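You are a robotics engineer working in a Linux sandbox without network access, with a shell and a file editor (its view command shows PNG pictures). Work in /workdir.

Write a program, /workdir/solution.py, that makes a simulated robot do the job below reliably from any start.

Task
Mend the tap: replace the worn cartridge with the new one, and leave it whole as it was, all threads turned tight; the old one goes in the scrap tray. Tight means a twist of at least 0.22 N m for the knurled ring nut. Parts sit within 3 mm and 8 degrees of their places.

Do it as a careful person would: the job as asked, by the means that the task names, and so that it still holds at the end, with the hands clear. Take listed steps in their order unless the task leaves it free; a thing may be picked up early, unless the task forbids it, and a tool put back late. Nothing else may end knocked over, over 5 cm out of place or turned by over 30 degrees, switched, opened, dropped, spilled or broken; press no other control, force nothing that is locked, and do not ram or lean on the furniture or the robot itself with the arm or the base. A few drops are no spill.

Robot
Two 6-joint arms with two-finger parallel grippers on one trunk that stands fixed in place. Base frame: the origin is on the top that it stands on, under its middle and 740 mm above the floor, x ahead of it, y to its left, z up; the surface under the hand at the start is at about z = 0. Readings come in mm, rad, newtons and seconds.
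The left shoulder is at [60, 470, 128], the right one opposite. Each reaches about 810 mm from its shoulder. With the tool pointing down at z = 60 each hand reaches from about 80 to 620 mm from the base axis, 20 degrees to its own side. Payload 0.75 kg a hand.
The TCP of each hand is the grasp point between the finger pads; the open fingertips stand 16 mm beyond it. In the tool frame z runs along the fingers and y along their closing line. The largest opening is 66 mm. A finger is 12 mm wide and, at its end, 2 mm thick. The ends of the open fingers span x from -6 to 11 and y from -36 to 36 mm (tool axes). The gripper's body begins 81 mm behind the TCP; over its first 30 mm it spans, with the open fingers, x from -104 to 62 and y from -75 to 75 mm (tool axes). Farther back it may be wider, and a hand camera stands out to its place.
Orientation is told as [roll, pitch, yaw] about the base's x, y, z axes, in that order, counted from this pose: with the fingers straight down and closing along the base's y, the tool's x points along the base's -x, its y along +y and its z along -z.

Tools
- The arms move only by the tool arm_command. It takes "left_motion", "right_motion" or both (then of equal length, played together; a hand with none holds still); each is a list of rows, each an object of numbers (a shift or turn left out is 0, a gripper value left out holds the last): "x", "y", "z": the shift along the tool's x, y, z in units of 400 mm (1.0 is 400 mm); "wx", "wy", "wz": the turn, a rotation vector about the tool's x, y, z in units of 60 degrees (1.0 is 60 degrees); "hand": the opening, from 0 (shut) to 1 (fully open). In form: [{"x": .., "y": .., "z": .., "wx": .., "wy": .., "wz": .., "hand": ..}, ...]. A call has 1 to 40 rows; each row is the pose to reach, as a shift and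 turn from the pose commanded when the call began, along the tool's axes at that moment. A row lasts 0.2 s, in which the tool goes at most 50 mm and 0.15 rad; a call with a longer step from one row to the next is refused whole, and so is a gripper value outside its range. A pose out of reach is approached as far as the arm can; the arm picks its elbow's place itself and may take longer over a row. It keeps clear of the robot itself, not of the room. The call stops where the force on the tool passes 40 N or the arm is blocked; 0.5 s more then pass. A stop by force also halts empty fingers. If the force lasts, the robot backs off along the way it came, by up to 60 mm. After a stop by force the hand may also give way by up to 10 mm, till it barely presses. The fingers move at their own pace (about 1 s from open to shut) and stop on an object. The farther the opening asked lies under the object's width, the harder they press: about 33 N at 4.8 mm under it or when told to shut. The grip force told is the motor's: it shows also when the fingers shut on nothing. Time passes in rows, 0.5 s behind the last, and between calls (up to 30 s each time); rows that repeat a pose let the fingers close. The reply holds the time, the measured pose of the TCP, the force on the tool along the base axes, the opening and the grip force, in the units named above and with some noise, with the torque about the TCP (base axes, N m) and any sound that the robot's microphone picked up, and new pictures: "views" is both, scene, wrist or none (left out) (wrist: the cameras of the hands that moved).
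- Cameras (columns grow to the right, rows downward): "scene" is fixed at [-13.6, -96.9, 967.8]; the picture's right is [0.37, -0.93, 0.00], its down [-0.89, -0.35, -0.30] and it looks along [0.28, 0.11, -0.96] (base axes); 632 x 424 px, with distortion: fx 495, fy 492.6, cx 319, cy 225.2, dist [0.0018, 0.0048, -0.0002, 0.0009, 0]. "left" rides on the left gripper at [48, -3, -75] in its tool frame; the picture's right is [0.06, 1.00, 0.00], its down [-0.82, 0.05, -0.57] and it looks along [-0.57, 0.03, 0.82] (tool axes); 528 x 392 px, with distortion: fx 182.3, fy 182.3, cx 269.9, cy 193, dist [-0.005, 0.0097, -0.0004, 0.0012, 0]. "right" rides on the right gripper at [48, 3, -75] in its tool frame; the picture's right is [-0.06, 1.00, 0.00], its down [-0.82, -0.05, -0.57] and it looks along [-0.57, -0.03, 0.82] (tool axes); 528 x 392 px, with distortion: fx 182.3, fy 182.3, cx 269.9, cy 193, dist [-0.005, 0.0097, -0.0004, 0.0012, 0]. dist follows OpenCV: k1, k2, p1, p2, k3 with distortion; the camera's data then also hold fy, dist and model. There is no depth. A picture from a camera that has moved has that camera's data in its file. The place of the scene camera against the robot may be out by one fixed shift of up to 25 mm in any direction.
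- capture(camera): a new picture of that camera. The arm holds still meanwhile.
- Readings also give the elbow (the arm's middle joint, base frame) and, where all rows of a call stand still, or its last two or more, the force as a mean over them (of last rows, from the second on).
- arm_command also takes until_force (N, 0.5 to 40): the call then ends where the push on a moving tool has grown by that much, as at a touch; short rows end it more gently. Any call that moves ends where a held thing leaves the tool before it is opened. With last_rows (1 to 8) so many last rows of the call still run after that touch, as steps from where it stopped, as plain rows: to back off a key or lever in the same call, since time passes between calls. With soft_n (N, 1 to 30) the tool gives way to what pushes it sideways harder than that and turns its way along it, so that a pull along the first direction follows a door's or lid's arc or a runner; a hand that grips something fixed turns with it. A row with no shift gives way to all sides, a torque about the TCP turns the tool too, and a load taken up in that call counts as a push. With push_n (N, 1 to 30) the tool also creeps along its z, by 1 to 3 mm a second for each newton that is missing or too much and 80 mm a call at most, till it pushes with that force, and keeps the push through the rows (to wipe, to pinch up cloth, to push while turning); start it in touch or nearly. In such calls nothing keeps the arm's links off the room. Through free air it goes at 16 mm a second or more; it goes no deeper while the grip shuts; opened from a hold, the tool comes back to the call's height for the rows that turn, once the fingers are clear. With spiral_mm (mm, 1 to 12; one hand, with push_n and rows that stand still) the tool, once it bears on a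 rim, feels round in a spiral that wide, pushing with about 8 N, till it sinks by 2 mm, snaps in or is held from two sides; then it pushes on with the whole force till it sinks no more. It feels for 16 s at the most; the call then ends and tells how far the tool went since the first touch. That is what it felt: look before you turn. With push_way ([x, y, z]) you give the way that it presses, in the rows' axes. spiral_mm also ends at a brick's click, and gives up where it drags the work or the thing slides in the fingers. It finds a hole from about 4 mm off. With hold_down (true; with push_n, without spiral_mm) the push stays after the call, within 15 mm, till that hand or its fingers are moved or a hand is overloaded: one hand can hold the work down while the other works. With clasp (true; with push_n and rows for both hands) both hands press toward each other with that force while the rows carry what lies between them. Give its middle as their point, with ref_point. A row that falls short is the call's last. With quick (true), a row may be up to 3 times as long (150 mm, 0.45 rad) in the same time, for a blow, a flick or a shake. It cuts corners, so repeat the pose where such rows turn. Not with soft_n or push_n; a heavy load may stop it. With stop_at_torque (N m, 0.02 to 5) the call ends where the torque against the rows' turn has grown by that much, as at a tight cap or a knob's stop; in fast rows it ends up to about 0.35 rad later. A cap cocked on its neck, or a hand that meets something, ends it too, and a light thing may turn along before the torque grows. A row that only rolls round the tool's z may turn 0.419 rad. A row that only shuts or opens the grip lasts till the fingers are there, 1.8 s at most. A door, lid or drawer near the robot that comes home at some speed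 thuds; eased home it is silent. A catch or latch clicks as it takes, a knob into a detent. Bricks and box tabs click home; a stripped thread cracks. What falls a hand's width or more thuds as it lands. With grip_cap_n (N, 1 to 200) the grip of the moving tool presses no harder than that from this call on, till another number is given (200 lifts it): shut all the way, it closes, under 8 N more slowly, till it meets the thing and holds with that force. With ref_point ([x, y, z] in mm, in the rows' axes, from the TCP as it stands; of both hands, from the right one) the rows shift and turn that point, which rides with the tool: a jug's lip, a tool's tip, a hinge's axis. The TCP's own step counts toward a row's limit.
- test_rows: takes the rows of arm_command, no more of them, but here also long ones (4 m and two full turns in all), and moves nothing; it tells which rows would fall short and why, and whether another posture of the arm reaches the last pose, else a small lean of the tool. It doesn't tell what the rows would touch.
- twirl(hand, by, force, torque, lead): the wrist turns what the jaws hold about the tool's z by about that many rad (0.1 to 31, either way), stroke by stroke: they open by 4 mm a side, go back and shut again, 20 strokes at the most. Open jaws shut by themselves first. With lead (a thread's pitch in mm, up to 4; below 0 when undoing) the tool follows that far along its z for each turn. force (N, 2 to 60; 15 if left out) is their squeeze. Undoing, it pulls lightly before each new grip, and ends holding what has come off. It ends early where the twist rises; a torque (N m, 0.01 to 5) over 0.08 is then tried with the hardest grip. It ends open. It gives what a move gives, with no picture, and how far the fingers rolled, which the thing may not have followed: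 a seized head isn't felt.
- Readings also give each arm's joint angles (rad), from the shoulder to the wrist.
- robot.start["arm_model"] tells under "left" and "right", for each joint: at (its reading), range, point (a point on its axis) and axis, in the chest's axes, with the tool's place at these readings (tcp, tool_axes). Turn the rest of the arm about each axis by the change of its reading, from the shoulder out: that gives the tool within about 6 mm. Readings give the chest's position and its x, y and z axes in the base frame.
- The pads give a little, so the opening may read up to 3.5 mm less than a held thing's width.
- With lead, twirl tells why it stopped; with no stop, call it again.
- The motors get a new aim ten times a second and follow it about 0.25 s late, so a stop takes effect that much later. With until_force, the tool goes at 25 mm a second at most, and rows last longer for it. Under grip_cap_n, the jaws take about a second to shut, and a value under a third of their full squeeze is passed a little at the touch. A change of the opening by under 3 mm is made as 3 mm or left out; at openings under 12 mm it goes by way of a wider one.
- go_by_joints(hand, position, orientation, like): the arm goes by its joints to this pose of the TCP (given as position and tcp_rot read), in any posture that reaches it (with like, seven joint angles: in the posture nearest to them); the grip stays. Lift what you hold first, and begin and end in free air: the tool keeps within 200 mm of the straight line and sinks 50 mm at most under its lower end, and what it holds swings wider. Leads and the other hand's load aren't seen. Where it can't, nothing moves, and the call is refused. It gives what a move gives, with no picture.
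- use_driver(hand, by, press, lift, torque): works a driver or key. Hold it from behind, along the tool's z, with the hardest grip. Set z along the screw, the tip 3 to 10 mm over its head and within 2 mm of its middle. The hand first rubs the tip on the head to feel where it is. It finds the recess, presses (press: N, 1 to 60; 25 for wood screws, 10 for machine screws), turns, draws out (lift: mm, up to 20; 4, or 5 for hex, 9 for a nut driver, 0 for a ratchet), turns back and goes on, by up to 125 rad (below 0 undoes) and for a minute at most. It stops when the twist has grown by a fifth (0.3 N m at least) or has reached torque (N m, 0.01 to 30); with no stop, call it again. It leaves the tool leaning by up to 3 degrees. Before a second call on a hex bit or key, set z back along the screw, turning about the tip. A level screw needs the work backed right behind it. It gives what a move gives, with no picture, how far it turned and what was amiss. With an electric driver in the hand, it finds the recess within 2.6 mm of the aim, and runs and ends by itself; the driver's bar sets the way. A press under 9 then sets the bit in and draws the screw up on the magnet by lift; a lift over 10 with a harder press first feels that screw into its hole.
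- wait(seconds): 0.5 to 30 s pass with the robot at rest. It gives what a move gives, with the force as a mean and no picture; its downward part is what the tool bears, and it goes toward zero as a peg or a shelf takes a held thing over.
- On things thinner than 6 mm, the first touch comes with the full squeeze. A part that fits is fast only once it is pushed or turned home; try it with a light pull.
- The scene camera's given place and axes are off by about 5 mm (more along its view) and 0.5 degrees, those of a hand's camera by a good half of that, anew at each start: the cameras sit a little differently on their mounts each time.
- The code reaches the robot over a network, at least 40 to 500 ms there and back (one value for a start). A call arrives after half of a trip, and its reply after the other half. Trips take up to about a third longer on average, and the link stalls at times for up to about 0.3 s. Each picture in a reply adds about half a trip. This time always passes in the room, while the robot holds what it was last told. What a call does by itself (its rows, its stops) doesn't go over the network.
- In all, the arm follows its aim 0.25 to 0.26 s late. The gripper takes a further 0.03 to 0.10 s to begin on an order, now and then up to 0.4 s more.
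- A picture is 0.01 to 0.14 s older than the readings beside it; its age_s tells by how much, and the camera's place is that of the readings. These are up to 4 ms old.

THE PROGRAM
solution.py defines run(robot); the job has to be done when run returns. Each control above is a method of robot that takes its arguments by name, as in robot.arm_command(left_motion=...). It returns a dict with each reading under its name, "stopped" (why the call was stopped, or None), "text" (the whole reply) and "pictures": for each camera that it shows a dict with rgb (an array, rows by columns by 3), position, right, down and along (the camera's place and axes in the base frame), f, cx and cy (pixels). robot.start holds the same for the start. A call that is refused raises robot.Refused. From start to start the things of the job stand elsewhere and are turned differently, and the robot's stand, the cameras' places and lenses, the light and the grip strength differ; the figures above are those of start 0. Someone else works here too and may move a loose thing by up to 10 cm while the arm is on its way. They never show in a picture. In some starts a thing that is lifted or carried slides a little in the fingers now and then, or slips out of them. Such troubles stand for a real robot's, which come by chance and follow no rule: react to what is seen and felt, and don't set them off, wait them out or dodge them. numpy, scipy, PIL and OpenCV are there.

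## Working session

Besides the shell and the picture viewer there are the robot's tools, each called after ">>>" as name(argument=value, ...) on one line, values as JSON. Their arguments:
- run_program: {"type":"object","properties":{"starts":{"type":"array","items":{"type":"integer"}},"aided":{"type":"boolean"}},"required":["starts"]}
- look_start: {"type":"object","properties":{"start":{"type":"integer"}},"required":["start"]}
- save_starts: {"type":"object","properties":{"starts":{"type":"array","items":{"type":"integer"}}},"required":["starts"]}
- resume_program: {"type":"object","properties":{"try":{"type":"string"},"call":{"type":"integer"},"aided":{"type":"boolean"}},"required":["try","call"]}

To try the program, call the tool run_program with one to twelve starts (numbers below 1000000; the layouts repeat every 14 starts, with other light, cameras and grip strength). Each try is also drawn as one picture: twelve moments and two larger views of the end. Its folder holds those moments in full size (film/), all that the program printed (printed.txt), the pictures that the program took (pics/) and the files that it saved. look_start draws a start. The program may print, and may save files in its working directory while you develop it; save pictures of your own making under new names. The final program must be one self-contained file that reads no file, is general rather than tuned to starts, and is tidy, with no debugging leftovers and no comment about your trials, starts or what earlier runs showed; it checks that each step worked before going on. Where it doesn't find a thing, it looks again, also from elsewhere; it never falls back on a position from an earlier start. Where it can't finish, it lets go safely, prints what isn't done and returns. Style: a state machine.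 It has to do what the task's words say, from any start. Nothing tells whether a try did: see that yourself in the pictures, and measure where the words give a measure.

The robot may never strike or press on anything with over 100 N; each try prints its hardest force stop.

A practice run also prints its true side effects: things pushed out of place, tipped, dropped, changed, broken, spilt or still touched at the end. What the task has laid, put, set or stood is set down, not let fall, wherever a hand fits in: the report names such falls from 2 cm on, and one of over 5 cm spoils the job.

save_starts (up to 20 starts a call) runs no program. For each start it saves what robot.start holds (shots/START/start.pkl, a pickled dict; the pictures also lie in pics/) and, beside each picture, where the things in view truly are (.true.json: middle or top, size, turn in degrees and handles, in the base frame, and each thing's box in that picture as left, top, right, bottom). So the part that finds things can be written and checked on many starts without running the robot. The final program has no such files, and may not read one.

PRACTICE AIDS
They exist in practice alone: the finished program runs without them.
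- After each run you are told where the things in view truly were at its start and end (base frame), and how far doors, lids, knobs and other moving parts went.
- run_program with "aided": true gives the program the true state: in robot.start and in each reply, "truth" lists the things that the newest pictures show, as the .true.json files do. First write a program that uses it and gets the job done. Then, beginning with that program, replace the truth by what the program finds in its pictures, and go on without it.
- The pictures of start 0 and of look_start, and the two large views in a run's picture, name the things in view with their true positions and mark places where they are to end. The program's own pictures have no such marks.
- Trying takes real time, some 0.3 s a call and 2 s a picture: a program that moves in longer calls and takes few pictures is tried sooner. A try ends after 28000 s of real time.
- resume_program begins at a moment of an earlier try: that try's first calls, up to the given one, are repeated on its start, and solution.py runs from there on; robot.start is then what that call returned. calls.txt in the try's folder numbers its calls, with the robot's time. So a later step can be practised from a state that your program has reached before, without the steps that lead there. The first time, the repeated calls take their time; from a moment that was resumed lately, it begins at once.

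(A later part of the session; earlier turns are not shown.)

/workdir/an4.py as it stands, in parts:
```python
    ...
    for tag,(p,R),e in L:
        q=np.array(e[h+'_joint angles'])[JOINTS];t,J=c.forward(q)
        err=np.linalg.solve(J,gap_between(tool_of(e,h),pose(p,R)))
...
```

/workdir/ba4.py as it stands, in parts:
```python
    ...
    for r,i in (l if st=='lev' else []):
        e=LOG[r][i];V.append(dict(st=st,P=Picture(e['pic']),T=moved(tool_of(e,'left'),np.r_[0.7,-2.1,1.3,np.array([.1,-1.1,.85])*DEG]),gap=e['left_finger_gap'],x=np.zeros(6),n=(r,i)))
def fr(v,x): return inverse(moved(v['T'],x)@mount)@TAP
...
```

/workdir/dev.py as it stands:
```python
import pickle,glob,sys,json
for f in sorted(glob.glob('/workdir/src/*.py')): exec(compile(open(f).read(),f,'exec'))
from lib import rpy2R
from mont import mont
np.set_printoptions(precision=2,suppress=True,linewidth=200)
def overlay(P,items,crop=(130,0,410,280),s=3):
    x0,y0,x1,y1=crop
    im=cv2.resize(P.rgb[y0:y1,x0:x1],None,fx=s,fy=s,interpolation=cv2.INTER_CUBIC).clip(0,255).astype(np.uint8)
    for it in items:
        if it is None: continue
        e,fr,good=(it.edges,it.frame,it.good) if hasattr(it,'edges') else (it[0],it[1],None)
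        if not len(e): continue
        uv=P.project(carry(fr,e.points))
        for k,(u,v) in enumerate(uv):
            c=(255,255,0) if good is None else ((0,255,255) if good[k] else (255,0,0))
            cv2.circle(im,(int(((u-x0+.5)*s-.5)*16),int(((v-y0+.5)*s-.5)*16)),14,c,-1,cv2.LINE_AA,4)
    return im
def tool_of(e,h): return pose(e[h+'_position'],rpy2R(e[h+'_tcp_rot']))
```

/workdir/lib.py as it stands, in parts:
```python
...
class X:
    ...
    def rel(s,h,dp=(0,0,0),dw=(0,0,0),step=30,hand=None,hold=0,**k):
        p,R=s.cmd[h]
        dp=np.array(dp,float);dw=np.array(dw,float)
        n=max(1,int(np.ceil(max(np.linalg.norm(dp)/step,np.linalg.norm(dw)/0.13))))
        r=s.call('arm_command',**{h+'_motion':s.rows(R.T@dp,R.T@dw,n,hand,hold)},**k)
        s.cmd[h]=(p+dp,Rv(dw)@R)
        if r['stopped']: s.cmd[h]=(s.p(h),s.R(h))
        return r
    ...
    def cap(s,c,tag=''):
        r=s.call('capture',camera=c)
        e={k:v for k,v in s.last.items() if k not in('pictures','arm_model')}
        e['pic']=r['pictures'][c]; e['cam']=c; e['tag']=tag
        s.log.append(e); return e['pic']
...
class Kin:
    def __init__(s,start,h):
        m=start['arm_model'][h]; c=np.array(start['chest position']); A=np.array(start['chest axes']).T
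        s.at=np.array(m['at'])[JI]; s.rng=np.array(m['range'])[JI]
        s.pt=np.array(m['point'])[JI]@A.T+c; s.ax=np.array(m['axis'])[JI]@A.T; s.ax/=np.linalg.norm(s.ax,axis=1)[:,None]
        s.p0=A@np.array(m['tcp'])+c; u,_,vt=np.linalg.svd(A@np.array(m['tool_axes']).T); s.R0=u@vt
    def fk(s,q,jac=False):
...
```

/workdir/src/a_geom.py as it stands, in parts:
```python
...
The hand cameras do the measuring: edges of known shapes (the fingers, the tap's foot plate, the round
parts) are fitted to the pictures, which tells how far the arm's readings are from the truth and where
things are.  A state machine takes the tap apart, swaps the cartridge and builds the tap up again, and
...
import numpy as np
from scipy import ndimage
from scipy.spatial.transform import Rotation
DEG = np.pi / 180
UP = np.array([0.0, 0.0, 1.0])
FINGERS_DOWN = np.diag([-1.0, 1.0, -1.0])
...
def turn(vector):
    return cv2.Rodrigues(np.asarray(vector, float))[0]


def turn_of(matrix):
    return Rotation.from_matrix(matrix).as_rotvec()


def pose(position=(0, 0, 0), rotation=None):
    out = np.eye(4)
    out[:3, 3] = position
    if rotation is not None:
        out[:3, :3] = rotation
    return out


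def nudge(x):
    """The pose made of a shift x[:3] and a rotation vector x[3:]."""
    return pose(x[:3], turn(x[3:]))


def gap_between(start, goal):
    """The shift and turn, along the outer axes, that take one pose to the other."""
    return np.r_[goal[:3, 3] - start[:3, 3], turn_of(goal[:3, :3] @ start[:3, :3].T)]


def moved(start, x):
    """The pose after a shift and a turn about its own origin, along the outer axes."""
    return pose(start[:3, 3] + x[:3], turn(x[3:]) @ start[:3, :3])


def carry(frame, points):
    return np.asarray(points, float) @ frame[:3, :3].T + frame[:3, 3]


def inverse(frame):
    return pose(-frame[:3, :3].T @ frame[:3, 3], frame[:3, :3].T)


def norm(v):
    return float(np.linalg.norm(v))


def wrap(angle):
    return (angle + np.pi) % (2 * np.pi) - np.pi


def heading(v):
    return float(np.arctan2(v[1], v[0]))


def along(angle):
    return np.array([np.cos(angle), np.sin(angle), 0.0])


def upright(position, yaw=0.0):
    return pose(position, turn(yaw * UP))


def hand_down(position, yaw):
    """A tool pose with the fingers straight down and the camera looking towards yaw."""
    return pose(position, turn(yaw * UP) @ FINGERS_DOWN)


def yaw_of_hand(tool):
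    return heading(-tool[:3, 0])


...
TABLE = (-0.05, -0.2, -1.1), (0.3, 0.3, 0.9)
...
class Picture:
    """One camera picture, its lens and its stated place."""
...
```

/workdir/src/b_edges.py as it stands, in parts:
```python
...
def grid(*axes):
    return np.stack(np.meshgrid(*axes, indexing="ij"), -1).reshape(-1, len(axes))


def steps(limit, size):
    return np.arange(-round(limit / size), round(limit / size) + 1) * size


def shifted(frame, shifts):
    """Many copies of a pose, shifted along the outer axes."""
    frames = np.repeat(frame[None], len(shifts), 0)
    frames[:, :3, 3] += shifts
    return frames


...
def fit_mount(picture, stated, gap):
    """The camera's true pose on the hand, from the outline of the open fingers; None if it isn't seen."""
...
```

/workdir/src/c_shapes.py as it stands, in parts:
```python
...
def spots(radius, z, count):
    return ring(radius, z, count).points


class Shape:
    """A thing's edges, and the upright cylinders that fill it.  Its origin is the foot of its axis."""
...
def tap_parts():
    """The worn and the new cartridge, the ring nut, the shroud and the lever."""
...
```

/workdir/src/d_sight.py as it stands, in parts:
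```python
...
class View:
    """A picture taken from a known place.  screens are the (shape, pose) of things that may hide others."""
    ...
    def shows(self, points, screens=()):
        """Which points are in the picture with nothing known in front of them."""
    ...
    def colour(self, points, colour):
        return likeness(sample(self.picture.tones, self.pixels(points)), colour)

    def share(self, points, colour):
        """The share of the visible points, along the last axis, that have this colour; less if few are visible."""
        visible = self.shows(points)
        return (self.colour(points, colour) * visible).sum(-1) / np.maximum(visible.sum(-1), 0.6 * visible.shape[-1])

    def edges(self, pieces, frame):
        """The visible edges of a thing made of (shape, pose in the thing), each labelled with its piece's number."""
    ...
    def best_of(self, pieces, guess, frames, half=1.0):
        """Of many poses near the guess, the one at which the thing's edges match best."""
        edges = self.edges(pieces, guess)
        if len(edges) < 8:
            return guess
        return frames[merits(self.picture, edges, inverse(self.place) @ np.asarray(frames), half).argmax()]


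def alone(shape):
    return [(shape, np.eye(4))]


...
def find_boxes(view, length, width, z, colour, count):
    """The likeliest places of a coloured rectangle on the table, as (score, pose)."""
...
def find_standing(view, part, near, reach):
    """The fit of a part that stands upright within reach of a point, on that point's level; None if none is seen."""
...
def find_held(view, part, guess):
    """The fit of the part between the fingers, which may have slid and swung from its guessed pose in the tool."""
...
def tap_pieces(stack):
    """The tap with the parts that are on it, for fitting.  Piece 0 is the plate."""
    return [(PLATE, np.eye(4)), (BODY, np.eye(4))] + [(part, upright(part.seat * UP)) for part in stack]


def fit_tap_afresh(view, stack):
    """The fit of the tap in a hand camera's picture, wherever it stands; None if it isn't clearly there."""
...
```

```bash
cd /workdir; cat > src/e_arm.py <<'E'


# ---------------------------------------------------------------- the arms

JOINTS = [0, 1, 3, 4, 5, 6]
PLAY = np.array([3.0, 11.0, 7.0, 3.0, 3.0, 3.0]) * 1e-3
ROLL_RANGE = 2.85


class Trouble(Exception):
    """A step did not work."""


class Slipped(Trouble):
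    """The part has left the fingers."""


class Chain:
    """The kinematics of one arm."""

    def __init__(self, start, side):
        model = start["arm_model"][side]
        chest = pose(start["chest position"], np.array(start["chest axes"]).T)
        u, _, vt = np.linalg.svd(np.array(model["tool_axes"]).T)
        self.rest = chest @ pose(model["tcp"], u @ vt)
        self.at = np.array(model["at"], float)[JOINTS]
        self.limits = np.array(model["range"], float)[JOINTS]
        self.points = carry(chest, np.array(model["point"])[JOINTS])
        self.axes = np.array(model["axis"])[JOINTS] @ chest[:3, :3].T
        self.axes /= np.linalg.norm(self.axes, axis=1)[:, None]
        self.shoulder, elbow, wrist = self.points[[1, 2, 4]]
        self.span = norm(elbow - self.shoulder) + norm(wrist - elbow)
        self.hand_length = norm(self.rest[:3, 3] - wrist)

    def forward(self, joints):
        """The tool's pose and the Jacobian."""
        frame, points, axes = np.eye(4), [], []
        for point, axis, angle in zip(self.points, self.axes, joints - self.at):
            points.append(carry(frame, point))
            axes.append(frame[:3, :3] @ axis)
            rotation = turn(axis * angle)
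            frame = frame @ pose(point - rotation @ point, rotation)
        tool, axes = frame @ self.rest, np.array(axes)
        return tool, np.vstack([np.cross(axes, tool[:3, 3] - np.array(points)).T, axes.T])

    def solve(self, goal):
        """The joint angles for a pose with the fingers pointing more or less down; None if there are none."""
        joints = self.at.copy()
        joints[0] += wrap(self.bearing(goal) - self.bearing(self.rest)) * self.axes[0, 2]
        for _ in range(30):
            tool, jacobian = self.forward(joints)
            twist = turn_of(tool[:3, :3].T @ goal[:3, :3])[2]
            if abs(twist) > 0.5:
                joints[5] += twist * (jacobian[3:, 5] @ tool[:3, 2])
                continue
            change = np.linalg.lstsq(jacobian, gap_between(tool, goal), rcond=None)[0]
            joints += change / max(1, np.abs(change).max() / 0.3)
            if np.abs(change).max() < 1e-5:
                joints[5] = wrap(joints[5])
                return joints
        return None

    def bearing(self, tool):
        return heading(tool[:3, 3] - self.shoulder)

    def roll_of(self, tool):
        return wrap(yaw_of_hand(tool) - self.bearing(tool))

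    def distance(self, point):
        return norm((point - self.shoulder)[:2])

    def ceiling(self, point):
        """The greatest height of the TCP over a point with the fingers down and the elbow still bent."""
        return self.shoulder[2] - self.hand_length + np.sqrt(max((self.span - 12) ** 2 - self.distance(point) ** 2, 0))

    def reaches(self, point, height):
        return self.distance(point) > 200 and self.ceiling(point) > height

    def path(self, start, goal, pace):
        """Poses along a straight move that turns the way round that the wrist allows."""
        shift, roll = goal[:3, 3] - start[:3, 3], self.roll_of(goal) - self.roll_of(start)

        def spin(t):
            return wrap(self.bearing(pose(start[:3, 3] + t * shift)) - self.bearing(start)) + t * roll

        lean = turn_of(turn(-spin(1) * UP) @ goal[:3, :3] @ start[:3, :3].T)
        rate = np.abs(np.diff([spin(t) for t in np.linspace(0, 1, 21)])).max() * 20 + norm(lean)
        count = int(np.ceil(max(norm(shift) / pace, rate / 0.14, 0.01)))
        return [pose(start[:3, 3] + t * shift, turn(spin(t) * UP) @ turn(t * lean) @ start[:3, :3])
                for t in np.cumsum([0, 0.5] + [1] * (count - 1) + [0.5]) / count]


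class Link:
    """The robot's controls and its newest readings."""

    def __init__(self, robot):
        self.robot = robot
        self.readings = dict(robot.start)

    def call(self, control, **arguments):
        reply = getattr(self.robot, control)(**arguments)
        self.readings.update(reply)
        return reply


class Arm:
    """One arm.  Its poses are true ones, as far as its errors have been measured."""

    def __init__(self, link, side):
        self.link, self.side = link, side
        self.chain = Chain(link.robot.start, side)
        self.offsets, self.camera_tilt, self.slack = np.zeros(6), np.zeros(2), np.zeros(6)
        self.part, self.grasp = None, None
        picture = Picture(link.robot.start["pictures"][side])
        self.stated_mount = inverse(self.reading) @ picture.place
        self.mount = fit_mount(picture, self.stated_mount, self.gap)

    def value(self, name):
        return np.array(self.link.readings[f"{self.side}_{name}"], float)

    @property
    def joints(self):
        return self.value("joint angles")[JOINTS]

    @property
    def gap(self):
        return float(self.value("finger_gap"))

    @property
    def reading(self):
        rotation = Rotation.from_euler("xyz", self.value("tcp_rot")).as_matrix() @ FINGERS_DOWN
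        return pose(self.value("position"), rotation)

    @property
    def tool(self):
        return self.reading @ self.error(self.joints, self.offsets)

    @property
    def load(self):
        """The pose of the part in the hand."""
        return self.tool @ self.grasp

    def error(self, joints, offsets):
        """The tool's true pose in the frame that is read."""
        return inverse(self.chain.forward(joints)[0]) @ self.chain.forward(joints + offsets)[0]

    def camera(self, tilt):
        """The camera's pose on the hand."""
        return nudge(np.r_[0, 0, 0, tilt, 0]) @ (self.stated_mount if self.mount is None else self.mount)

    def send(self, shifts, opening=None, **options):
        """Plays rows given as shifts and turns along the tool's axes; tells whether a stop that was asked for came."""
        rows = [dict(zip(("x", "y", "z", "wx", "wy", "wz"), map(float, np.r_[x[:3] / 400, x[3:] / (60 * DEG)])))
                for x in np.asarray(shifts, float)]
        if opening is not None:
            rows[0]["hand"] = float(np.clip(opening / OPEN, 0, 1))
        stopped = self.link.call("arm_command", **{f"{self.side}_motion": rows}, **options)["stopped"]
        if self.part and self.gap < 2 * self.part.radius - 12:
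            raise Slipped(f"the {self.part.name} slipped out of the fingers")
        if stopped and not {"until_force", "stop_at_torque", "push_n"} & set(options):
            raise Trouble(f"the {self.side} arm was stopped: {stopped}")
        return bool(stopped)

    def follow(self, path):
        """Moves along a list of poses, of which the first stands for the present one."""
        before = self.joints
        while len(path) > 1:
            shifts = [gap_between(np.eye(4), inverse(path[0]) @ frame) for frame in path[1:19]]
            self.send(shifts)
            path = path[len(shifts):]
        self.slack = np.clip(self.slack + self.joints - before, -PLAY, PLAY)

    def go(self, *goals, pace=40.0):
        """Moves in straight lines through some poses."""
        path = [self.reading]
        for goal in goals:
            joints = self.chain.solve(goal)
            error = self.error(self.joints if joints is None else joints, self.offsets)
            path += self.chain.path(path[-1], goal @ inverse(error), pace)[1:]
        self.follow(path)

    def step(self, change, pace=10.0, **options):
        """Makes a small shift and turn, allowing for the play that friction gives the joints."""
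        before, tool, jacobian = self.reading, self.tool, self.chain.forward(self.joints)[1]
        wanted = np.linalg.solve(self.chain.forward(self.joints + self.offsets)[1], change)
        asked = wanted + np.clip(np.abs(wanted) / 1.5e-3, 0, 1) * (np.sign(wanted) * PLAY - self.slack)
        x = (jacobian @ asked).reshape(2, 3) @ before[:3, :3]
        count = int(np.ceil(max(norm(x[0]) / pace, norm(x[1]) / 0.1, 0.01)))
        stopped = self.send([x.ravel() * (k + 1) / count for k in range(count)], **options)
        done = np.linalg.solve(jacobian, gap_between(before, self.reading))
        self.slack = np.clip(self.slack + asked - done, -PLAY, PLAY)
        return stopped

    def settle(self, goal, side=1.0, height=1.5, lean=0.7, tries=6, point=(0, 0, 0)):
        """Steps to a pose till a point of the hand is within so many mm of its place, and the lean within so many
        degrees; tells how many times too far it is at the end."""
        for attempt in range(tries + 1):
            miss, turned = carry(goal, point) - carry(self.tool, point), gap_between(self.tool, goal)[3:] / DEG
            worst = max(norm(miss[:2]) / side, abs(miss[2]) / height, norm(turned[:2]) / lean, abs(turned[2]) / 1.5)
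            if worst < 1 or attempt == tries:
                return worst
            self.step(gap_between(self.tool, goal))

    def shift(self, way, pace=10.0, **options):
        return self.step(np.r_[way, 0, 0, 0], pace, **options)

    def roll(self, angle, pace=0.4, **options):
        """Turns about the tool's z: a positive angle is clockwise from above."""
        count = int(np.clip(np.ceil(abs(angle) / pace), 1, 40))
        angle = np.clip(angle, -count * pace, count * pace)
        return self.send([(0, 0, 0, 0, 0, angle * (k + 1) / count) for k in range(count)], **options)

    def press(self, force, way, rows=5, **options):
        """Pushes along a way in the base frame with a force, giving way sideways."""
        self.send([np.zeros(6)] * rows, push_n=force, push_way=[float(v) for v in way @ self.tool[:3, :3]], **options)

    def open(self, gap=OPEN):
        self.part = None
        self.send([np.zeros(6)], gap)

    def close_on(self, part, frame):
        """Grips a part that is at a known pose."""
        self.send([np.zeros(6)], 0)
        if not -5 < self.gap - 2 * part.radius < 1.5:
            raise Trouble(f"the fingers did not close on the {part.name}")
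        self.part, self.grasp = part, inverse(self.tool) @ frame
        self.grasp[1, 3] = 0

    def look(self):
        """A view through the hand's camera, taken at rest."""
        self.send([np.zeros(6)], views="wrist")
        picture = Picture(self.link.readings["pictures"][self.side])
        if self.mount is None and self.gap > OPEN - 2:
            self.mount = fit_mount(picture, self.stated_mount, self.gap)
        view = View(picture, self.tool @ self.camera(self.camera_tilt), self.tool, self.gap)
        view.arm, view.joints, view.reading = self, self.joints, self.reading
        if self.part:
            fit = find_held(view, self.part, self.grasp)
            if fit.share() > 0.45:
                self.grasp = inverse(view.tool) @ fit.pose
            view.screens.append((self.part, self.load))
        return view


def calibrate(arms, tap, sightings):
    """Fits the arms' joint offsets and camera tilts, and the tap's place, to (view, fit) sightings of the tap."""

    def tap_at(x):
        return upright(tap[:3, 3] * [1, 1, 0] + np.r_[x[0], x[1], 0], heading(tap[:3, 0]) + x[2] * DEG)

    def misses(x):
        errors = dict(zip(arms, x[3:].reshape(-1, 8) * DEG))
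        out = [x[3:] / np.tile([1, 1, 1, 2.5, 1.5, 3, 0.5, 0.5], len(arms))]
        for view, fit in sightings:
            arm = view.arm
            seen = view.reading @ arm.error(view.joints, errors[arm][:6]) @ arm.camera(errors[arm][6:]) @ fit.frame
            miss = gap_between(seen @ pose(120 * UP), tap_at(x) @ pose(120 * UP))
            out.append(miss / np.repeat([1.0, 0.25 * DEG], 3) / max(1, norm(fit.frame[:3, 3]) / 280) ** 2)
        return np.concatenate(out)

    x = least_squares(misses, np.zeros(3 + 8 * len(arms)), loss="soft_l1", f_scale=2.0).x
    for arm, errors in zip(arms, x[3:].reshape(-1, 8) * DEG):
        arm.offsets, arm.camera_tilt = errors[:6], errors[6:]
    return tap_at(x)
E
sed -i 's/^from scipy import ndimage$/from scipy import ndimage\nfrom scipy.optimize import least_squares/' src/a_geom.py
cat > src/f_bench.py <<'E'


# ---------------------------------------------------------------- the bench

def hand_points(gap):
    """Points on the outside of the fingers and the gripper's body, in the tool frame."""
    points = [(x, y, -81) for x in (-104, -60, -20, 20, 62) for y in (-75, -38, 0, 38, 75)] + [(62, 0, -65), (35, 0, -65)]
    for up in (0, 12, 25, 40, 60, 80):
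        for side in (-1, 1):
            points += [(x, side * y, 16 - up) for x in (-6 - 0.15 * up, 11 + 0.25 * up)
                       for y in (gap / 2, gap / 2 + 3 + 0.4 * up)]
    return np.array(points, float)


def shell_points(part):
    """Points on the lower rims of a part's cylinders."""
    return np.concatenate([spots(radius, bottom, 8) + (x, y, 0) for x, y, radius, bottom, _ in part.solids])


def posts_of(shape, frame):
    """Upright posts (x, y, radius, top) that cover a shape."""
    tops = carry(frame, shape.solids[:, [0, 1, 4]])
    return np.c_[tops[:, :2], shape.solids[:, 2], tops[:, 2]]


def clearance(points, posts):
    """The least distance between some points and some posts; over all but the leading axes of the points."""
    beside = np.linalg.norm(points[..., None, :2] - posts[:, :2], axis=-1) - posts[:, 2]
    return np.maximum(beside, points[..., None, 2] - posts[:, 3]).min((-1, -2))


TRAY = Shape(None, [(x, y, 14, 0, 30) for x in np.linspace(-55, 55, 7) for y in np.linspace(-45, 45, 6)
                    if abs(x) > 50 or abs(y) > 40])
FOOT = Shape(None, [(x, y, 25, 0, 8) for x in (-60, -38, 0, 38, 60) for y in (-28, 0, 28) if abs(x) < 50 or y == 0])


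class Bench:
    """What is known of the things on the table."""

    def __init__(self, arms):
        self.worn, self.new, self.nut, self.shroud, self.lever = tap_parts()
        self.stack = [self.worn, self.nut, self.shroud, self.lever]
        self.tap, self.tray, self.loose, self.views = None, None, {}, []
        self.fixtures = [(0, 0, 55, 50), (-10, 0, 30, 900)] + [(*arm.chain.shoulder[:2], 120, 140) for arm in arms]

    def seat(self, part, rise=0.0):
        return self.tap @ pose((part.seat + rise) * UP)

    def top(self):
        return max([NECK_TOP] + [part.seat + part.height for part in self.stack])

    def things(self, but=None):
        """The (shape, pose) of all that stands on the table."""
        things = [(shape, self.tap @ at) for shape, at in tap_pieces(self.stack) + alone(FOOT)] if self.tap is not None else []
        things += list(self.loose.items()) + ([(TRAY, self.tray)] if self.tray is not None else [])
        return [(shape, frame) for shape, frame in things if shape is not but]

    def posts(self, but=None):
        return np.vstack([self.fixtures] + [posts_of(*thing) for thing in self.things(but)])

    def bare(self, points):
        """Which points have been seen as bare table."""
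        return np.any([view.shows(points) & (view.colour(points, TABLE) > 0.4) for view in self.views], 0)

    def route(self, arm, goal, but=None):
        """Poses that take the hand, and what it holds, up over the things in between and down to a goal."""
        start, posts, points = arm.tool, self.posts(but), hand_points(arm.gap)
        if arm.part:
            points = np.r_[points, carry(arm.grasp, shell_points(arm.part))]
        best, most = None, -np.inf
        for height in np.arange(min(start[2, 3], goal[2, 3]), 330, 12):
            stops = []
            for t in (0, 0.33, 0.67, 1):
                stop = arm.chain.path(start, goal, 50)
                stop = stop[round(t * (len(stop) - 1))].copy()
                stop[2, 3] = max(stop[2, 3], min(height, arm.chain.ceiling(stop[:3, 3])))
                stops.append(stop)
            room = min(clearance(carry(frame, points), posts)
                       for a, b in zip(stops, stops[1:]) for frame in arm.chain.path(a, b, 15))
            if room > most + 1:
                best, most = stops, room
            if room > 22:
                break
        if most < 3:
            raise Trouble("there is no free way for the hand")
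        return [stop for stop, before in zip(best + [goal], [start] + best) if norm(gap_between(before, stop) * [1, 1, 1, 50, 50, 50]) > 1]

    def free_yaw(self, arm, point, wanted, but=None, allowed=None):
        """The yaw of an open hand with its TCP at a point that leaves the most room, and that room."""
        yaws = heading(point - arm.chain.shoulder) + np.linspace(-ROLL_RANGE, ROLL_RANGE, 41) * 0.93
        yaws = [yaw for yaw in yaws if allowed is None or allowed(yaw)]
        posts, points = self.posts(but), hand_points(OPEN)
        rooms = np.array([clearance(carry(hand_down(point, yaw), points), posts) for yaw in yaws])
        best = np.argmax(np.minimum(rooms, 25) - 2 * np.abs(wrap(np.array(yaws) - wanted)))
        return yaws[best], rooms[best]

    def free_spots(self, part, arms, near):
        """Bare places where a part can stand and each of these arms can take it, the best first."""
        found = []
        cells = grid(np.arange(40, 520, 15.0), np.arange(-500, 501, 15.0), [0.0])
        radius = 95 if part.has_handle else part.radius
        area = np.concatenate([spots(r, 0, 12) for r in (15, 35, 55)])
        rooms = clearance(cells[:, None], self.posts(part))
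        for cell, room in zip(cells, rooms):
            if room > 45 and all(arm.chain.reaches(cell, part.grip + 100) for arm in arms):
                found.append((norm(cell - near) - 2.5 * min(room, 85), cell))
        cells = np.array([cell for _, cell in sorted(found, key=lambda each: each[0])]).reshape(-1, 3)
        return cells[self.bare(cells[:, None] + area).all(1)]
E

```

```text
(no output)
```

```bash
cd /workdir; cat > src/g_job.py <<'E'


# ---------------------------------------------------------------- the job

STROKE = 2 * 2.7
TWIST = 0.42
FIRM_PUSH = 28


def level_with(frame, onto):
    """A pose at the origin of onto and with its z, turned as little as can be from that of frame."""
    return pose(onto[:3, 3], turn(np.cross(frame[:3, 2], onto[:3, 2])) @ frame[:3, :3])


def hand_on(frame, height, yaw, ahead=0.0):
    """The tool pose with the fingers down the axis of a thing at frame, and the TCP that high over its foot."""
    return frame @ hand_down(height * UP, yaw - heading(frame[:3, 0])) @ pose((-ahead, 0, 0))


class Job:
    """The state machine.  Each state is a method that returns the next one."""

    def __init__(self, robot):
        self.link = Link(robot)
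        self.arms = [Arm(self.link, side) for side in ("left", "right")]
        self.bench = Bench(self.arms)
        self.arm = self.main = None
        self.part = None
        self.lever_turn = 0.0
        self.scrapped = self.tight = False

    def run(self):
        state = self.survey
        while state:
            print(f"{self.link.readings['t']:6.1f} s  {state.__name__} {self.part.name if self.part else ''}")
            state = state()

    # ------------------------------------------------------------ moving and looking

    def travel(self, goal, but=None):
        self.arm.go(*self.bench.route(self.arm, goal, but), pace=30 if self.arm.part else 45)

    def stand_aside(self, arm):
        side = np.sign(arm.chain.shoulder[1])
        goal = hand_down((220, 330 * side, 300), -side * np.pi / 2)
        if norm(gap_between(arm.tool, goal)[:3]) > 30:
            arm.go(*(self.bench.route(arm, goal) if self.bench.tap is not None else [goal]))

    def use(self, arm):
        if self.arm not in (None, arm):
            self.stand_aside(self.arm)
        self.arm = arm

    def scene_view(self):
        picture = Picture(self.link.call("capture", camera="scene")["pictures"]["scene"])
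        return View(picture, picture.place)

    def within_roll(self, point, yaw, limit=ROLL_RANGE - 0.15):
        """The yaw nearest to the one given that the wrist allows at a point."""
        bearing = heading(point - self.arm.chain.shoulder)
        return bearing + np.clip(wrap(yaw - bearing), -limit, limit)

    def tap_yaw(self):
        """From behind the spout the camera sees the most of the tap."""
        return self.within_roll(self.bench.tap[:3, 3], heading(self.bench.tap[:3, 0]))

    def sight_tap(self, view, stack):
        """Corrects the tap's pose by a view from close by."""
        view.screens += [thing for thing in self.bench.loose.items()]
        view.screens += [(part, self.bench.seat(part)) for part in self.bench.stack if part not in stack]
        fit = view.fit(tap_pieces(stack), self.bench.tap, view.tool, [1, 1, 1, 0.25, 0.25, 0.6])
        view.screens = view.screens[:1 if view.arm.part else 0]
        if fit.share(0) > 0.6 and fit.count(0) > 20:
            self.bench.tap = fit.pose
        return fit

    def fit_on_tap(self, view, part):
        """The fit of the topmost part, which may sit higher than its seat."""
        seat = self.bench.seat(part) @ upright((0, 0, 0), self.lever_turn * part.has_handle)
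        guess = view.best_of(alone(part), seat, shifted(seat, np.arange(-2, 16, 1.0)[:, None] * UP))
        fit = view.fit(alone(part), guess, guess, [0.4, 0.4, 3, 0.5, 0.5, 8])
        fit.rise = float(carry(inverse(seat), fit.pose[:3, 3])[2])
        return fit

    def view_tap(self, yaw=None):
        """Looks at the tap from above; gives the fit of its topmost part."""
        bench = self.bench
        self.use(self.main)
        self.travel(hand_on(bench.tap, bench.top() + 36, self.tap_yaw() if yaw is None else yaw))
        view = self.arm.look()
        self.sight_tap(view, bench.stack[:-1])
        top = self.fit_on_tap(view, bench.stack[-1])
        if top.share() > 0.5 and abs(top.rise) < 2:
            self.sight_tap(view, bench.stack)
            top = self.fit_on_tap(view, bench.stack[-1])
        return top

    def take_hold(self, part, frame, yaw, ahead):
        """Lowers the open hand round a part and grips it."""
        arm, goal = self.arm, hand_on(frame, part.grip, yaw, ahead)
        arm.go(moved(goal, np.r_[0, 0, 9, 0, 0, 0]), pace=20)
        arm.settle(goal, side=0.8 if part is self.bench.nut else 1.3)
        arm.close_on(part, frame)

    def slide_to(self, height):
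        """Moves the part in the hand along the tap's axis till its foot is at a height."""
        arm, tap = self.arm, self.bench.tap
        for _ in range(20):
            now = carry(inverse(tap), arm.load[:3, 3])[2]
            if abs(now - height) < 3:
                return
            goal = level_with(arm.load, tap @ pose((now + np.clip(height - now, -10, 10)) * UP))
            arm.step(gap_between(arm.tool, goal @ inverse(arm.grasp)), pace=4)
        raise Trouble(f"the {arm.part.name} does not slide along the tap")

    def let_go(self):
        """Opens the fingers and draws the hand up off the part."""
        arm, part = self.arm, self.arm.part
        arm.open(min(OPEN, 2 * part.radius + 16))
        arm.go(moved(arm.tool, np.r_[0, 0, part.height - part.grip + 30, 0, 0, 0]), pace=20)
        arm.open()

    def set_down(self, frame):
        """Lowers the part in the hand till it stands at a pose."""
        arm = self.arm
        goal = frame @ inverse(arm.grasp)
        arm.go(moved(goal, np.r_[0, 0, 22, 0, 0, 0]), pace=20)
        arm.settle(moved(goal, np.r_[0, 0, 9, 0, 0, 0]), side=4, height=3, lean=1.2, tries=2)
        for _ in range(3):
            touched = arm.shift(-(arm.load[2, 3] - frame[2, 3] + 9) * UP, pace=3, until_force=5)
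            if arm.load[2, 3] - frame[2, 3] < 3.5:
                break
        else:
            raise Trouble(f"the {arm.part.name} met something before it was down")
        self.bench.loose[arm.part] = level_with(arm.load, upright(np.r_[arm.load[:2, 3], frame[2, 3]]))
        self.let_go()

    # ------------------------------------------------------------ states

    def survey(self):
        """Finds the tap, and measures the errors of both arms on it."""
        bench = self.bench
        for arm in self.arms:
            self.stand_aside(arm)
        scene, wrists = self.scene_view(), [arm.look() for arm in self.arms]
        leads = [fit.pose for fit in (fit_tap_afresh(view, bench.stack) for view in wrists) if fit]
        leads += [frame for _, frame in find_boxes(scene, 120, 100, 8, SLATE, 4)]
        for lead in leads:
            foot = lead[:3, 3] * [1, 1, 0]
            arm = min(self.arms, key=lambda each: each.chain.distance(foot))
            if not arm.chain.reaches(foot, 230) or norm(foot) < 100:
                continue
            self.use(arm)
            across = min((heading(lead[:3, 0]) + side * np.pi / 2 for side in (-1, 1)),
                         key=lambda yaw: abs(arm.chain.roll_of(hand_down(foot, yaw))))
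            arm.go(hand_down(foot + min(260, arm.chain.ceiling(foot)) * UP, across))
            view = arm.look()
            fit = fit_tap_afresh(view, bench.stack)
            if fit:
                break
        else:
            raise Trouble("the tap is not found")
        self.main, sightings = arm, [(view, fit)]
        bench.tap = calibrate(self.arms, fit.pose, sightings)
        bearing = heading(foot - arm.chain.shoulder)
        toward = np.sign(wrap(self.tap_yaw() - bearing))
        for yaw in (bearing - toward * 1.8, self.tap_yaw() - toward * 1.6, self.tap_yaw()):
            arm.go(hand_on(bench.tap, 215, yaw))
            view = arm.look()
            fit = view.fit(tap_pieces(bench.stack), bench.tap, view.tool, [3, 3, 3, 1, 1, 1.5], (5, 3, 2, 1.5))
            if fit.share(0) > 0.7 and fit.share() > 0.6:
                sightings.append((view, fit))
                bench.tap = calibrate(self.arms, bench.tap, sightings)
        for view in wrists:
            fit = fit_tap_afresh(view, bench.stack)
            if fit and norm(gap_between(fit.pose, bench.tap) * [1, 1, 1, 100, 100, 100]) < 80:
                sightings.append((view, fit))
        bench.tap = calibrate(self.arms, bench.tap, sightings)
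        for view in wrists:
            view.tool = view.reading @ view.arm.error(view.joints, view.arm.offsets)
            view.place = view.tool @ view.arm.camera(view.arm.camera_tilt)
        frames = shifted(bench.tap, grid(steps(42, 2), steps(42, 2), [0.0]))
        seen = scene.best_of(tap_pieces(bench.stack), bench.tap, frames, 1.5)
        scene.place = pose(bench.tap[:3, 3] - seen[:3, 3]) @ scene.place
        bench.views = [scene] + wrists
        fits = [fit for fit in (find_standing(view, bench.new, np.array([280, 0, 0.0]), 400) for view in bench.views) if fit]
        bench.loose[bench.new] = upright(max(fits, key=lambda fit: fit.score).pose[:3, 3] * [1, 1, 0])
        bench.tray = max((box for view in bench.views for box in find_boxes(view, 130, 110, 24, RED, 1)), key=lambda box: box[0])[1]
        return self.choose

    def choose(self):
        """Picks the next part to deal with."""
        bench = self.bench
        if bench.worn in bench.stack:
            self.part = bench.stack[-1]
            return self.unscrew if self.part is bench.nut else self.take_off
        if not self.scrapped:
            self.part = bench.worn
            return self.fetch
        if bench.nut in bench.stack and not self.tight:
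            self.part = bench.nut
            return self.tighten
        self.part = next((part for part in (bench.new, bench.nut, bench.shroud, bench.lever) if part not in bench.stack), None)
        return self.fetch if self.part else self.finish

    def deliver(self):
        """Decides where the part in the hand goes."""
        bench = self.bench
        if self.part is bench.worn:
            return self.scrap if self.arm.chain.reaches(bench.tray[:3, 3], 140) else self.park
        return self.put_on if self.arm is self.main and bench.worn not in bench.stack else self.park

    def take_off(self):
        """Pulls the topmost part off the tap."""
        bench, part = self.bench, self.part
        fit = self.view_tap()
        if part.has_handle:
            self.lever_turn = wrap(heading(fit.pose[:3, 0]) - heading(bench.tap[:3, 0]))
        self.take_hold(part, fit.pose, self.tap_yaw(), 1.5)
        return self.lift_off

    def lift_off(self):
        bench = self.bench
        bench.stack.pop()
        self.slide_to(bench.top() + 12)
        return self.deliver

    def unscrew(self):
        """Turns the ring nut off stroke by stroke, with a light pull after each."""
        bench, arm, nut = self.bench, self.main, self.bench.nut
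        fit = self.view_tap()
        frame = level_with(fit.pose, bench.seat(nut, fit.rise))
        bearing = heading(frame[:3, 3] - arm.chain.shoulder)
        self.travel(hand_on(bench.tap, bench.top() + 30, bearing - STROKE / 2))
        self.take_hold(nut, frame, bearing - STROKE / 2, 0)
        for _ in range(12):
            arm.roll(-STROKE)
            low = arm.tool[2, 3]
            arm.shift(6 * bench.tap[:3, 2], pace=3)
            if arm.tool[2, 3] - low > 3.5:
                return self.lift_off
            arm.shift((low - arm.tool[2, 3] - 2) * UP, pace=3)
            frame = frame @ pose(1.2 * UP)
            arm.open()
            arm.roll(arm.chain.roll_of(arm.tool) + STROKE / 2)
            arm.settle(hand_on(frame, nut.grip, bearing - STROKE / 2), side=0.8)
            arm.close_on(nut, frame)
        raise Trouble("the ring nut does not come off")

    def park(self):
        """Stands the part in the hand on a bare spot; a cartridge goes where the other arm reaches it too."""
        bench, arm, part = self.bench, self.arm, self.part
        arms = self.arms if part in (bench.worn, bench.new) else [arm]
        for spot in bench.free_spots(part, arms, bench.tap[:3, 3])[:60]:
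            yaws = [bench.free_yaw(each, spot + part.grip * UP, yaw_of_hand(arm.tool)) for each in arms]
            if min(room for _, room in yaws) < 18:
                continue
            frame = level_with(turn_about(arm.load, yaws[arms.index(arm)][0] - yaw_of_hand(arm.tool)), upright(spot))
            if clearance(carry(frame, shell_points(part)), bench.posts()) > 25:
                break
        else:
            raise Trouble(f"there is no room for the {part.name}")
        self.travel(pose(60 * UP) @ frame @ inverse(arm.grasp))
        arm.look()
        self.set_down(frame)
        return self.choose

    def fetch(self):
        """Picks a part up from the table."""
        bench, part = self.bench, self.part
        for height in (110, 50, 50, 50, 50):
            frame = bench.loose[part]
            foot = frame[:3, 3]
            goal = bench.tray if part is bench.worn else bench.tap
            able = [arm for arm in self.arms if arm.chain.reaches(foot, part.grip + 100)]
            self.use(min(able, key=lambda arm: arm.chain.distance(goal[:3, 3])))
            arm, allowed, wanted = self.arm, None, yaw_of_hand(self.arm.tool)
            if part.has_handle:
                wanted = heading(frame[:3, 0]) + wrap(self.tap_yaw() - heading(bench.tap[:3, 0]) - self.lever_turn)
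                allowed = lambda yaw: abs(wrap(yaw - wanted)) < 0.3
            yaw, room = bench.free_yaw(arm, foot + part.grip * UP, wanted, part, allowed)
            self.travel(hand_down(foot + min(part.grip + height, arm.chain.ceiling(foot)) * UP, yaw))
            fit = find_standing(arm.look(), part, foot, 130)
            if fit is None:
                raise Trouble(f"the {part.name} is not where it was")
            bench.loose[part] = level_with(fit.pose, upright(fit.pose[:3, 3] * [1, 1, 0]))
            if height < 60 and norm(fit.pose[:2, 3] - foot[:2]) < 8:
                break
        self.take_hold(part, level_with(fit.pose, upright(fit.pose[:3, 3])), yaw, 0 if part is bench.nut else 1.5)
        del bench.loose[part]
        arm.go(moved(arm.tool, np.r_[0, 0, 25, 0, 0, 0]), pace=12)
        return self.deliver

    def scrap(self):
        """Stands the worn cartridge in the tray."""
        bench, arm = self.bench, self.arm
        middle = bench.tray[:3, 3] * [1, 1, 0]
        yaw, _ = bench.free_yaw(arm, middle + 41 * UP, yaw_of_hand(arm.tool))
        self.travel(hand_down(middle + 35 * along(yaw) + min(200, arm.chain.ceiling(middle + 35 * along(yaw))) * UP, yaw))
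        score, bench.tray = find_boxes(arm.look(), 130, 110, 28, RED, 1)[0]
        middle = bench.tray[:3, 3] * [1, 1, 0]
        frame = level_with(arm.load, upright(middle + 4 * UP))
        self.travel(pose(50 * UP) @ frame @ inverse(arm.grasp))
        self.set_down(frame)
        self.scrapped = True
        return self.choose

    def put_on(self):
        """Puts the part in the hand on the tap and pushes it home."""
        bench, arm, part = self.bench, self.arm, self.part
        entry = {bench.new: NECK_TOP, bench.nut: NECK_TOP, bench.shroud: 114, bench.lever: 140}[part]
        bearing = heading(bench.tap[:3, 3] - arm.chain.shoulder)

        def hand_for(height, yaw):
            onto = bench.tap @ upright(height * UP, self.lever_turn)
            if not part.has_handle:
                onto = level_with(turn_about(arm.load, yaw - yaw_of_hand(arm.tool)), onto)
            return onto @ inverse(arm.grasp)

        yaw = self.tap_yaw()
        self.travel(hand_for(bench.top() + 28, yaw))
        self.sight_tap(arm.look(), bench.stack)
        if part is bench.nut:
            yaw = bearing + STROKE / 2
            arm.go(hand_for(bench.top() + 20, yaw))
        arm.settle(hand_for(bench.top() + 10, yaw), side=1.5, height=4, point=arm.grasp[:3, 3])
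        self.slide_to(entry + 8)
        self.sight_tap(arm.look(), bench.stack)
        arm.settle(hand_for(entry + 3, yaw), side=0.5, height=2, lean=0.6, tries=8, point=arm.grasp[:3, 3])
        down = -bench.tap[:3, 2]
        arm.press(8, down, rows=15)
        if part is bench.nut:
            arm.roll(STROKE, push_n=6)
        elif part is not bench.shroud:
            arm.press(FIRM_PUSH, down, rows=15)
        self.let_go()
        bench.stack.append(part)
        fit = self.view_tap()
        return self.choose

    def tighten(self):
        """Turns the ring nut on stroke by stroke till it is tight."""
        bench, arm, nut = self.bench, self.main, self.bench.nut
        fit = self.view_tap()
        frame = level_with(fit.pose, bench.seat(nut, fit.rise))
        bearing = heading(frame[:3, 3] - arm.chain.shoulder)
        self.travel(hand_on(bench.tap, bench.top() + 30, bearing + STROKE / 2))
        self.take_hold(nut, frame, bearing + STROKE / 2, 0)
        for _ in range(12):
            if arm.roll(STROKE, pace=0.135, stop_at_torque=0.25):
                break
            frame = frame @ pose(-1.2 * UP)
            arm.open()
            arm.roll(arm.chain.roll_of(arm.tool) - STROKE / 2)
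            arm.settle(hand_on(frame, nut.grip, bearing + STROKE / 2), side=0.8)
            arm.close_on(nut, frame)
        arm.send([np.zeros(6)] * 4)
        self.let_go()
        self.view_tap()
        self.tight = True
        return self.choose

    def finish(self):
        self.stand_aside(self.arm)


def turn_about(frame, yaw):
    return moved(frame, np.r_[0, 0, 0, yaw * UP])


def run(robot):
    Job(robot).run()
E
cat > tail.py <<'E'


# ==== dev tail
import pickle as _pk, time as _tm, traceback as _tb, sys as _sys
np.set_printoptions(precision=1, suppress=True, linewidth=220)
_LOG=[];_N=[0];_TRUTH={};_DBG=open('debug.txt','w')
def dbg(*a): print(*a,file=_DBG,flush=True)
_print=print
def print(*a,**k):
    _print(*a,**k)
    if 'file' not in k: dbg('=====',*a)
class _Proxy:
    def __init__(s,r): s.r=r;s.start=r.start;s.Refused=r.Refused;_LOG.append(('start',None,r.start))
    def __getattr__(s,name):
        def f(**k):
            _N[0]+=1
            try: rep=getattr(s.r,name)(**k)
            except s.r.Refused as e:
                dbg(_N[0],'REFUSED',e);_LOG.append((name,k,str(e)));raise
            _LOG.append((name,k,rep))
            for t in rep.get('truth') or []:
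                if 'centre' in t:_TRUTH[t['name']]=t
            fr=_sys._getframe(2);who=[]
            while fr and fr.f_code.co_name!='run': who.append(fr.f_code.co_name);fr=fr.f_back
            who='<'.join(w for w in who if w not in('send','follow'))
            if name=='arm_command':
                h='left' if 'left_motion' in k else 'right';row=k[h+'_motion'][-1];arm=[a for a in _JOB[0].arms if a.side==h][0]
                p=np.array(rep[h+'_position']);old=arm.link.readings;arm.link.readings={**old,**rep};T=arm.tool;ld=''
                tap=_JOB[0].bench.tap
                if tap is not None and norm(T[:2,3]-tap[:2,3])<25:
                    X=inverse(tap)@(T@arm.grasp if arm.part else T);ld=f"{'part' if arm.part else 'tcp'}@tap {X[:3,3]} {X[:2,2]/DEG}"
                arm.link.readings=old
                extra=[l for l in rep['text'].split('\n') if not l.startswith(('left','right','chest','t:'))]
                dbg(_N[0],rep['t'],who,h[0],len(k[h+'_motion']),np.array([row['x'],row['y'],row['z']])*400,round(row['wz']*60),{a:b for a,b in k.items() if 'motion' not in a and a not in('views','push_way')} or '','|',T[:3,3],round(yaw_of_hand(T)/DEG),ld,'F',np.array(rep[h+'_contact_force']),'Tz',rep[h+'_wrist_torque'][2],'gap',rep[h+'_finger_gap'],rep['stopped'] or '',' '.join(extra)[:300])
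            else: dbg(_N[0],name,k,who)
            if rep.get('truth'): dbg('      truth',[(t['name'][:9],t['centre'],t['yaw'],t['tilt']) for t in rep['truth'] if 'centre' in t and 'leaf' not in t['name'] and 'tray' not in t['name']])
            return rep
        return f
_JOB=[None]
def _wrap_fit(obj,name):
    old=getattr(obj,name) if obj else globals()[name]
    def f(*a,**k):
        r=old(*a,**k);view=[x for x in a if isinstance(x,View)][0];part=[x.name for x in a if isinstance(x,Part)]
        if r is None: dbg('      ',name,part,'None');return r
        rel=inverse(view.tool)@r.pose if name=='find_held' else r.pose
        dbg('      ',name,part,rel[:3,3],'lean',rel[:2,2]/DEG,'yaw',round(heading(rel[:3,0])/DEG,1),'share',[round(r.share(l),2) for l in sorted(set(r.edges.label))],len(r.edges),'rise',round(getattr(r,'rise',0),2),'score',round(float(getattr(r,'score',0)),2))
        _FITS.append((_N[0],name,r.edges.points,r.frame,r.good));return r
    setattr(obj,name,f) if obj else globals().__setitem__(name,f)
_FITS=[]
for _o,_n in((None,'find_held'),(None,'find_standing'),(None,'fit_tap_afresh'),(Job,'sight_tap'),(Job,'fit_on_tap')):_wrap_fit(_o,_n)
def run(robot):
    t0=_tm.process_time()
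    try:
        _JOB[0]=Job(_Proxy(robot));_JOB[0].run()
    except Exception:
        print(_tb.format_exc()[-700:])
    finally:
        _pk.dump((_LOG,_FITS),open('log.pkl','wb'));print('cpu',round(_tm.process_time()-t0))
E
cat > build.sh <<'E'
#!/bin/bash
cd /workdir
if [ "$1" = final ]; then cat src/*.py > solution.py; else cat src/*.py tail.py > solution.py; fi
python3 -m py_compile solution.py
E
chmod +x build.sh; ./build.sh; git add -A; git commit -qm "first full job" 
```

```text
bash: git: command not found
bash: git: command not found
```

>>> run_program(starts=[0], aided=true)

```text
start 0: the program ran to its end; ended at 44 s after 26 calls; force stops 0; side effects: mixer lever is still touched; picture: runs/014_start0/film.png
truly, at the start (base frame, mm): new cartridge middle [325.0, 1.0, 31.0], turned 120.0 degrees; chrome shroud middle [215.0, 50.0, 99.0], turned -90.0 degrees; tap lever middle [215.0, 18.0, 137.0], turned -90.0 degrees; scrap tray top [212.0, -259.0, 4.0], turned -172.0 degrees; scrap tray middle [212.0, -259.0, 15.0], turned -172.0 degrees; mixer tap leaflet middle [569.0, -110.0, 133.0], turned -110.0 degrees
truly, at the end (base frame, mm): new cartridge middle [325.0, 1.0, 31.0], turned 120.0 degrees; chrome shroud middle [215.0, 50.0, 99.0], turned -90.0 degrees; tap lever middle [214.0, 17.0, 164.0], turned -90.0 degrees; scrap tray top [212.0, -259.0, 4.0], turned -172.0 degrees; scrap tray middle [212.0, -259.0, 15.0], turned -172.0 degrees; mixer tap leaflet middle [569.0, -110.0, 133.0], turned -110.0 degrees
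   0.0 s  survey 
  24.2 s  choose 
  24.2 s  take_off lever
  37.9 s  lift_off lever
  43.9 s  deliver lever
  43.9 s  park lever
all last):
  File "solution.py", line 1402, in run
    _JOB[0]=Job(_Proxy(robot));_JOB[0].run()
                               ~~~~~~~~~~~^^
  File "solution.py", line 1012, in run
    state = state()
  File "solution.py", line 1239, in park
    self.travel(pose(60 * UP) @ frame @ inverse(arm.grasp))
    ~~~~~~~~~~~^^^^^^^^^^^^^^^^^^^^^^^^^^^^^^^^^^^^^^^^^^^^
  File "solution.py", line 1017, in travel
    self.arm.go(*self.bench.route(self.arm, goal, but), pace=30 if self.arm.part else 45)
                 ~~~~~~~~~~~~~~~~^^^^^^^^^^^^^^^^^^^^^
  File "solution.py", line 953, in route
    raise Trouble("there is no free way for the hand")
<run_path>.Trouble: there is no free way for the hand

cpu 8
```

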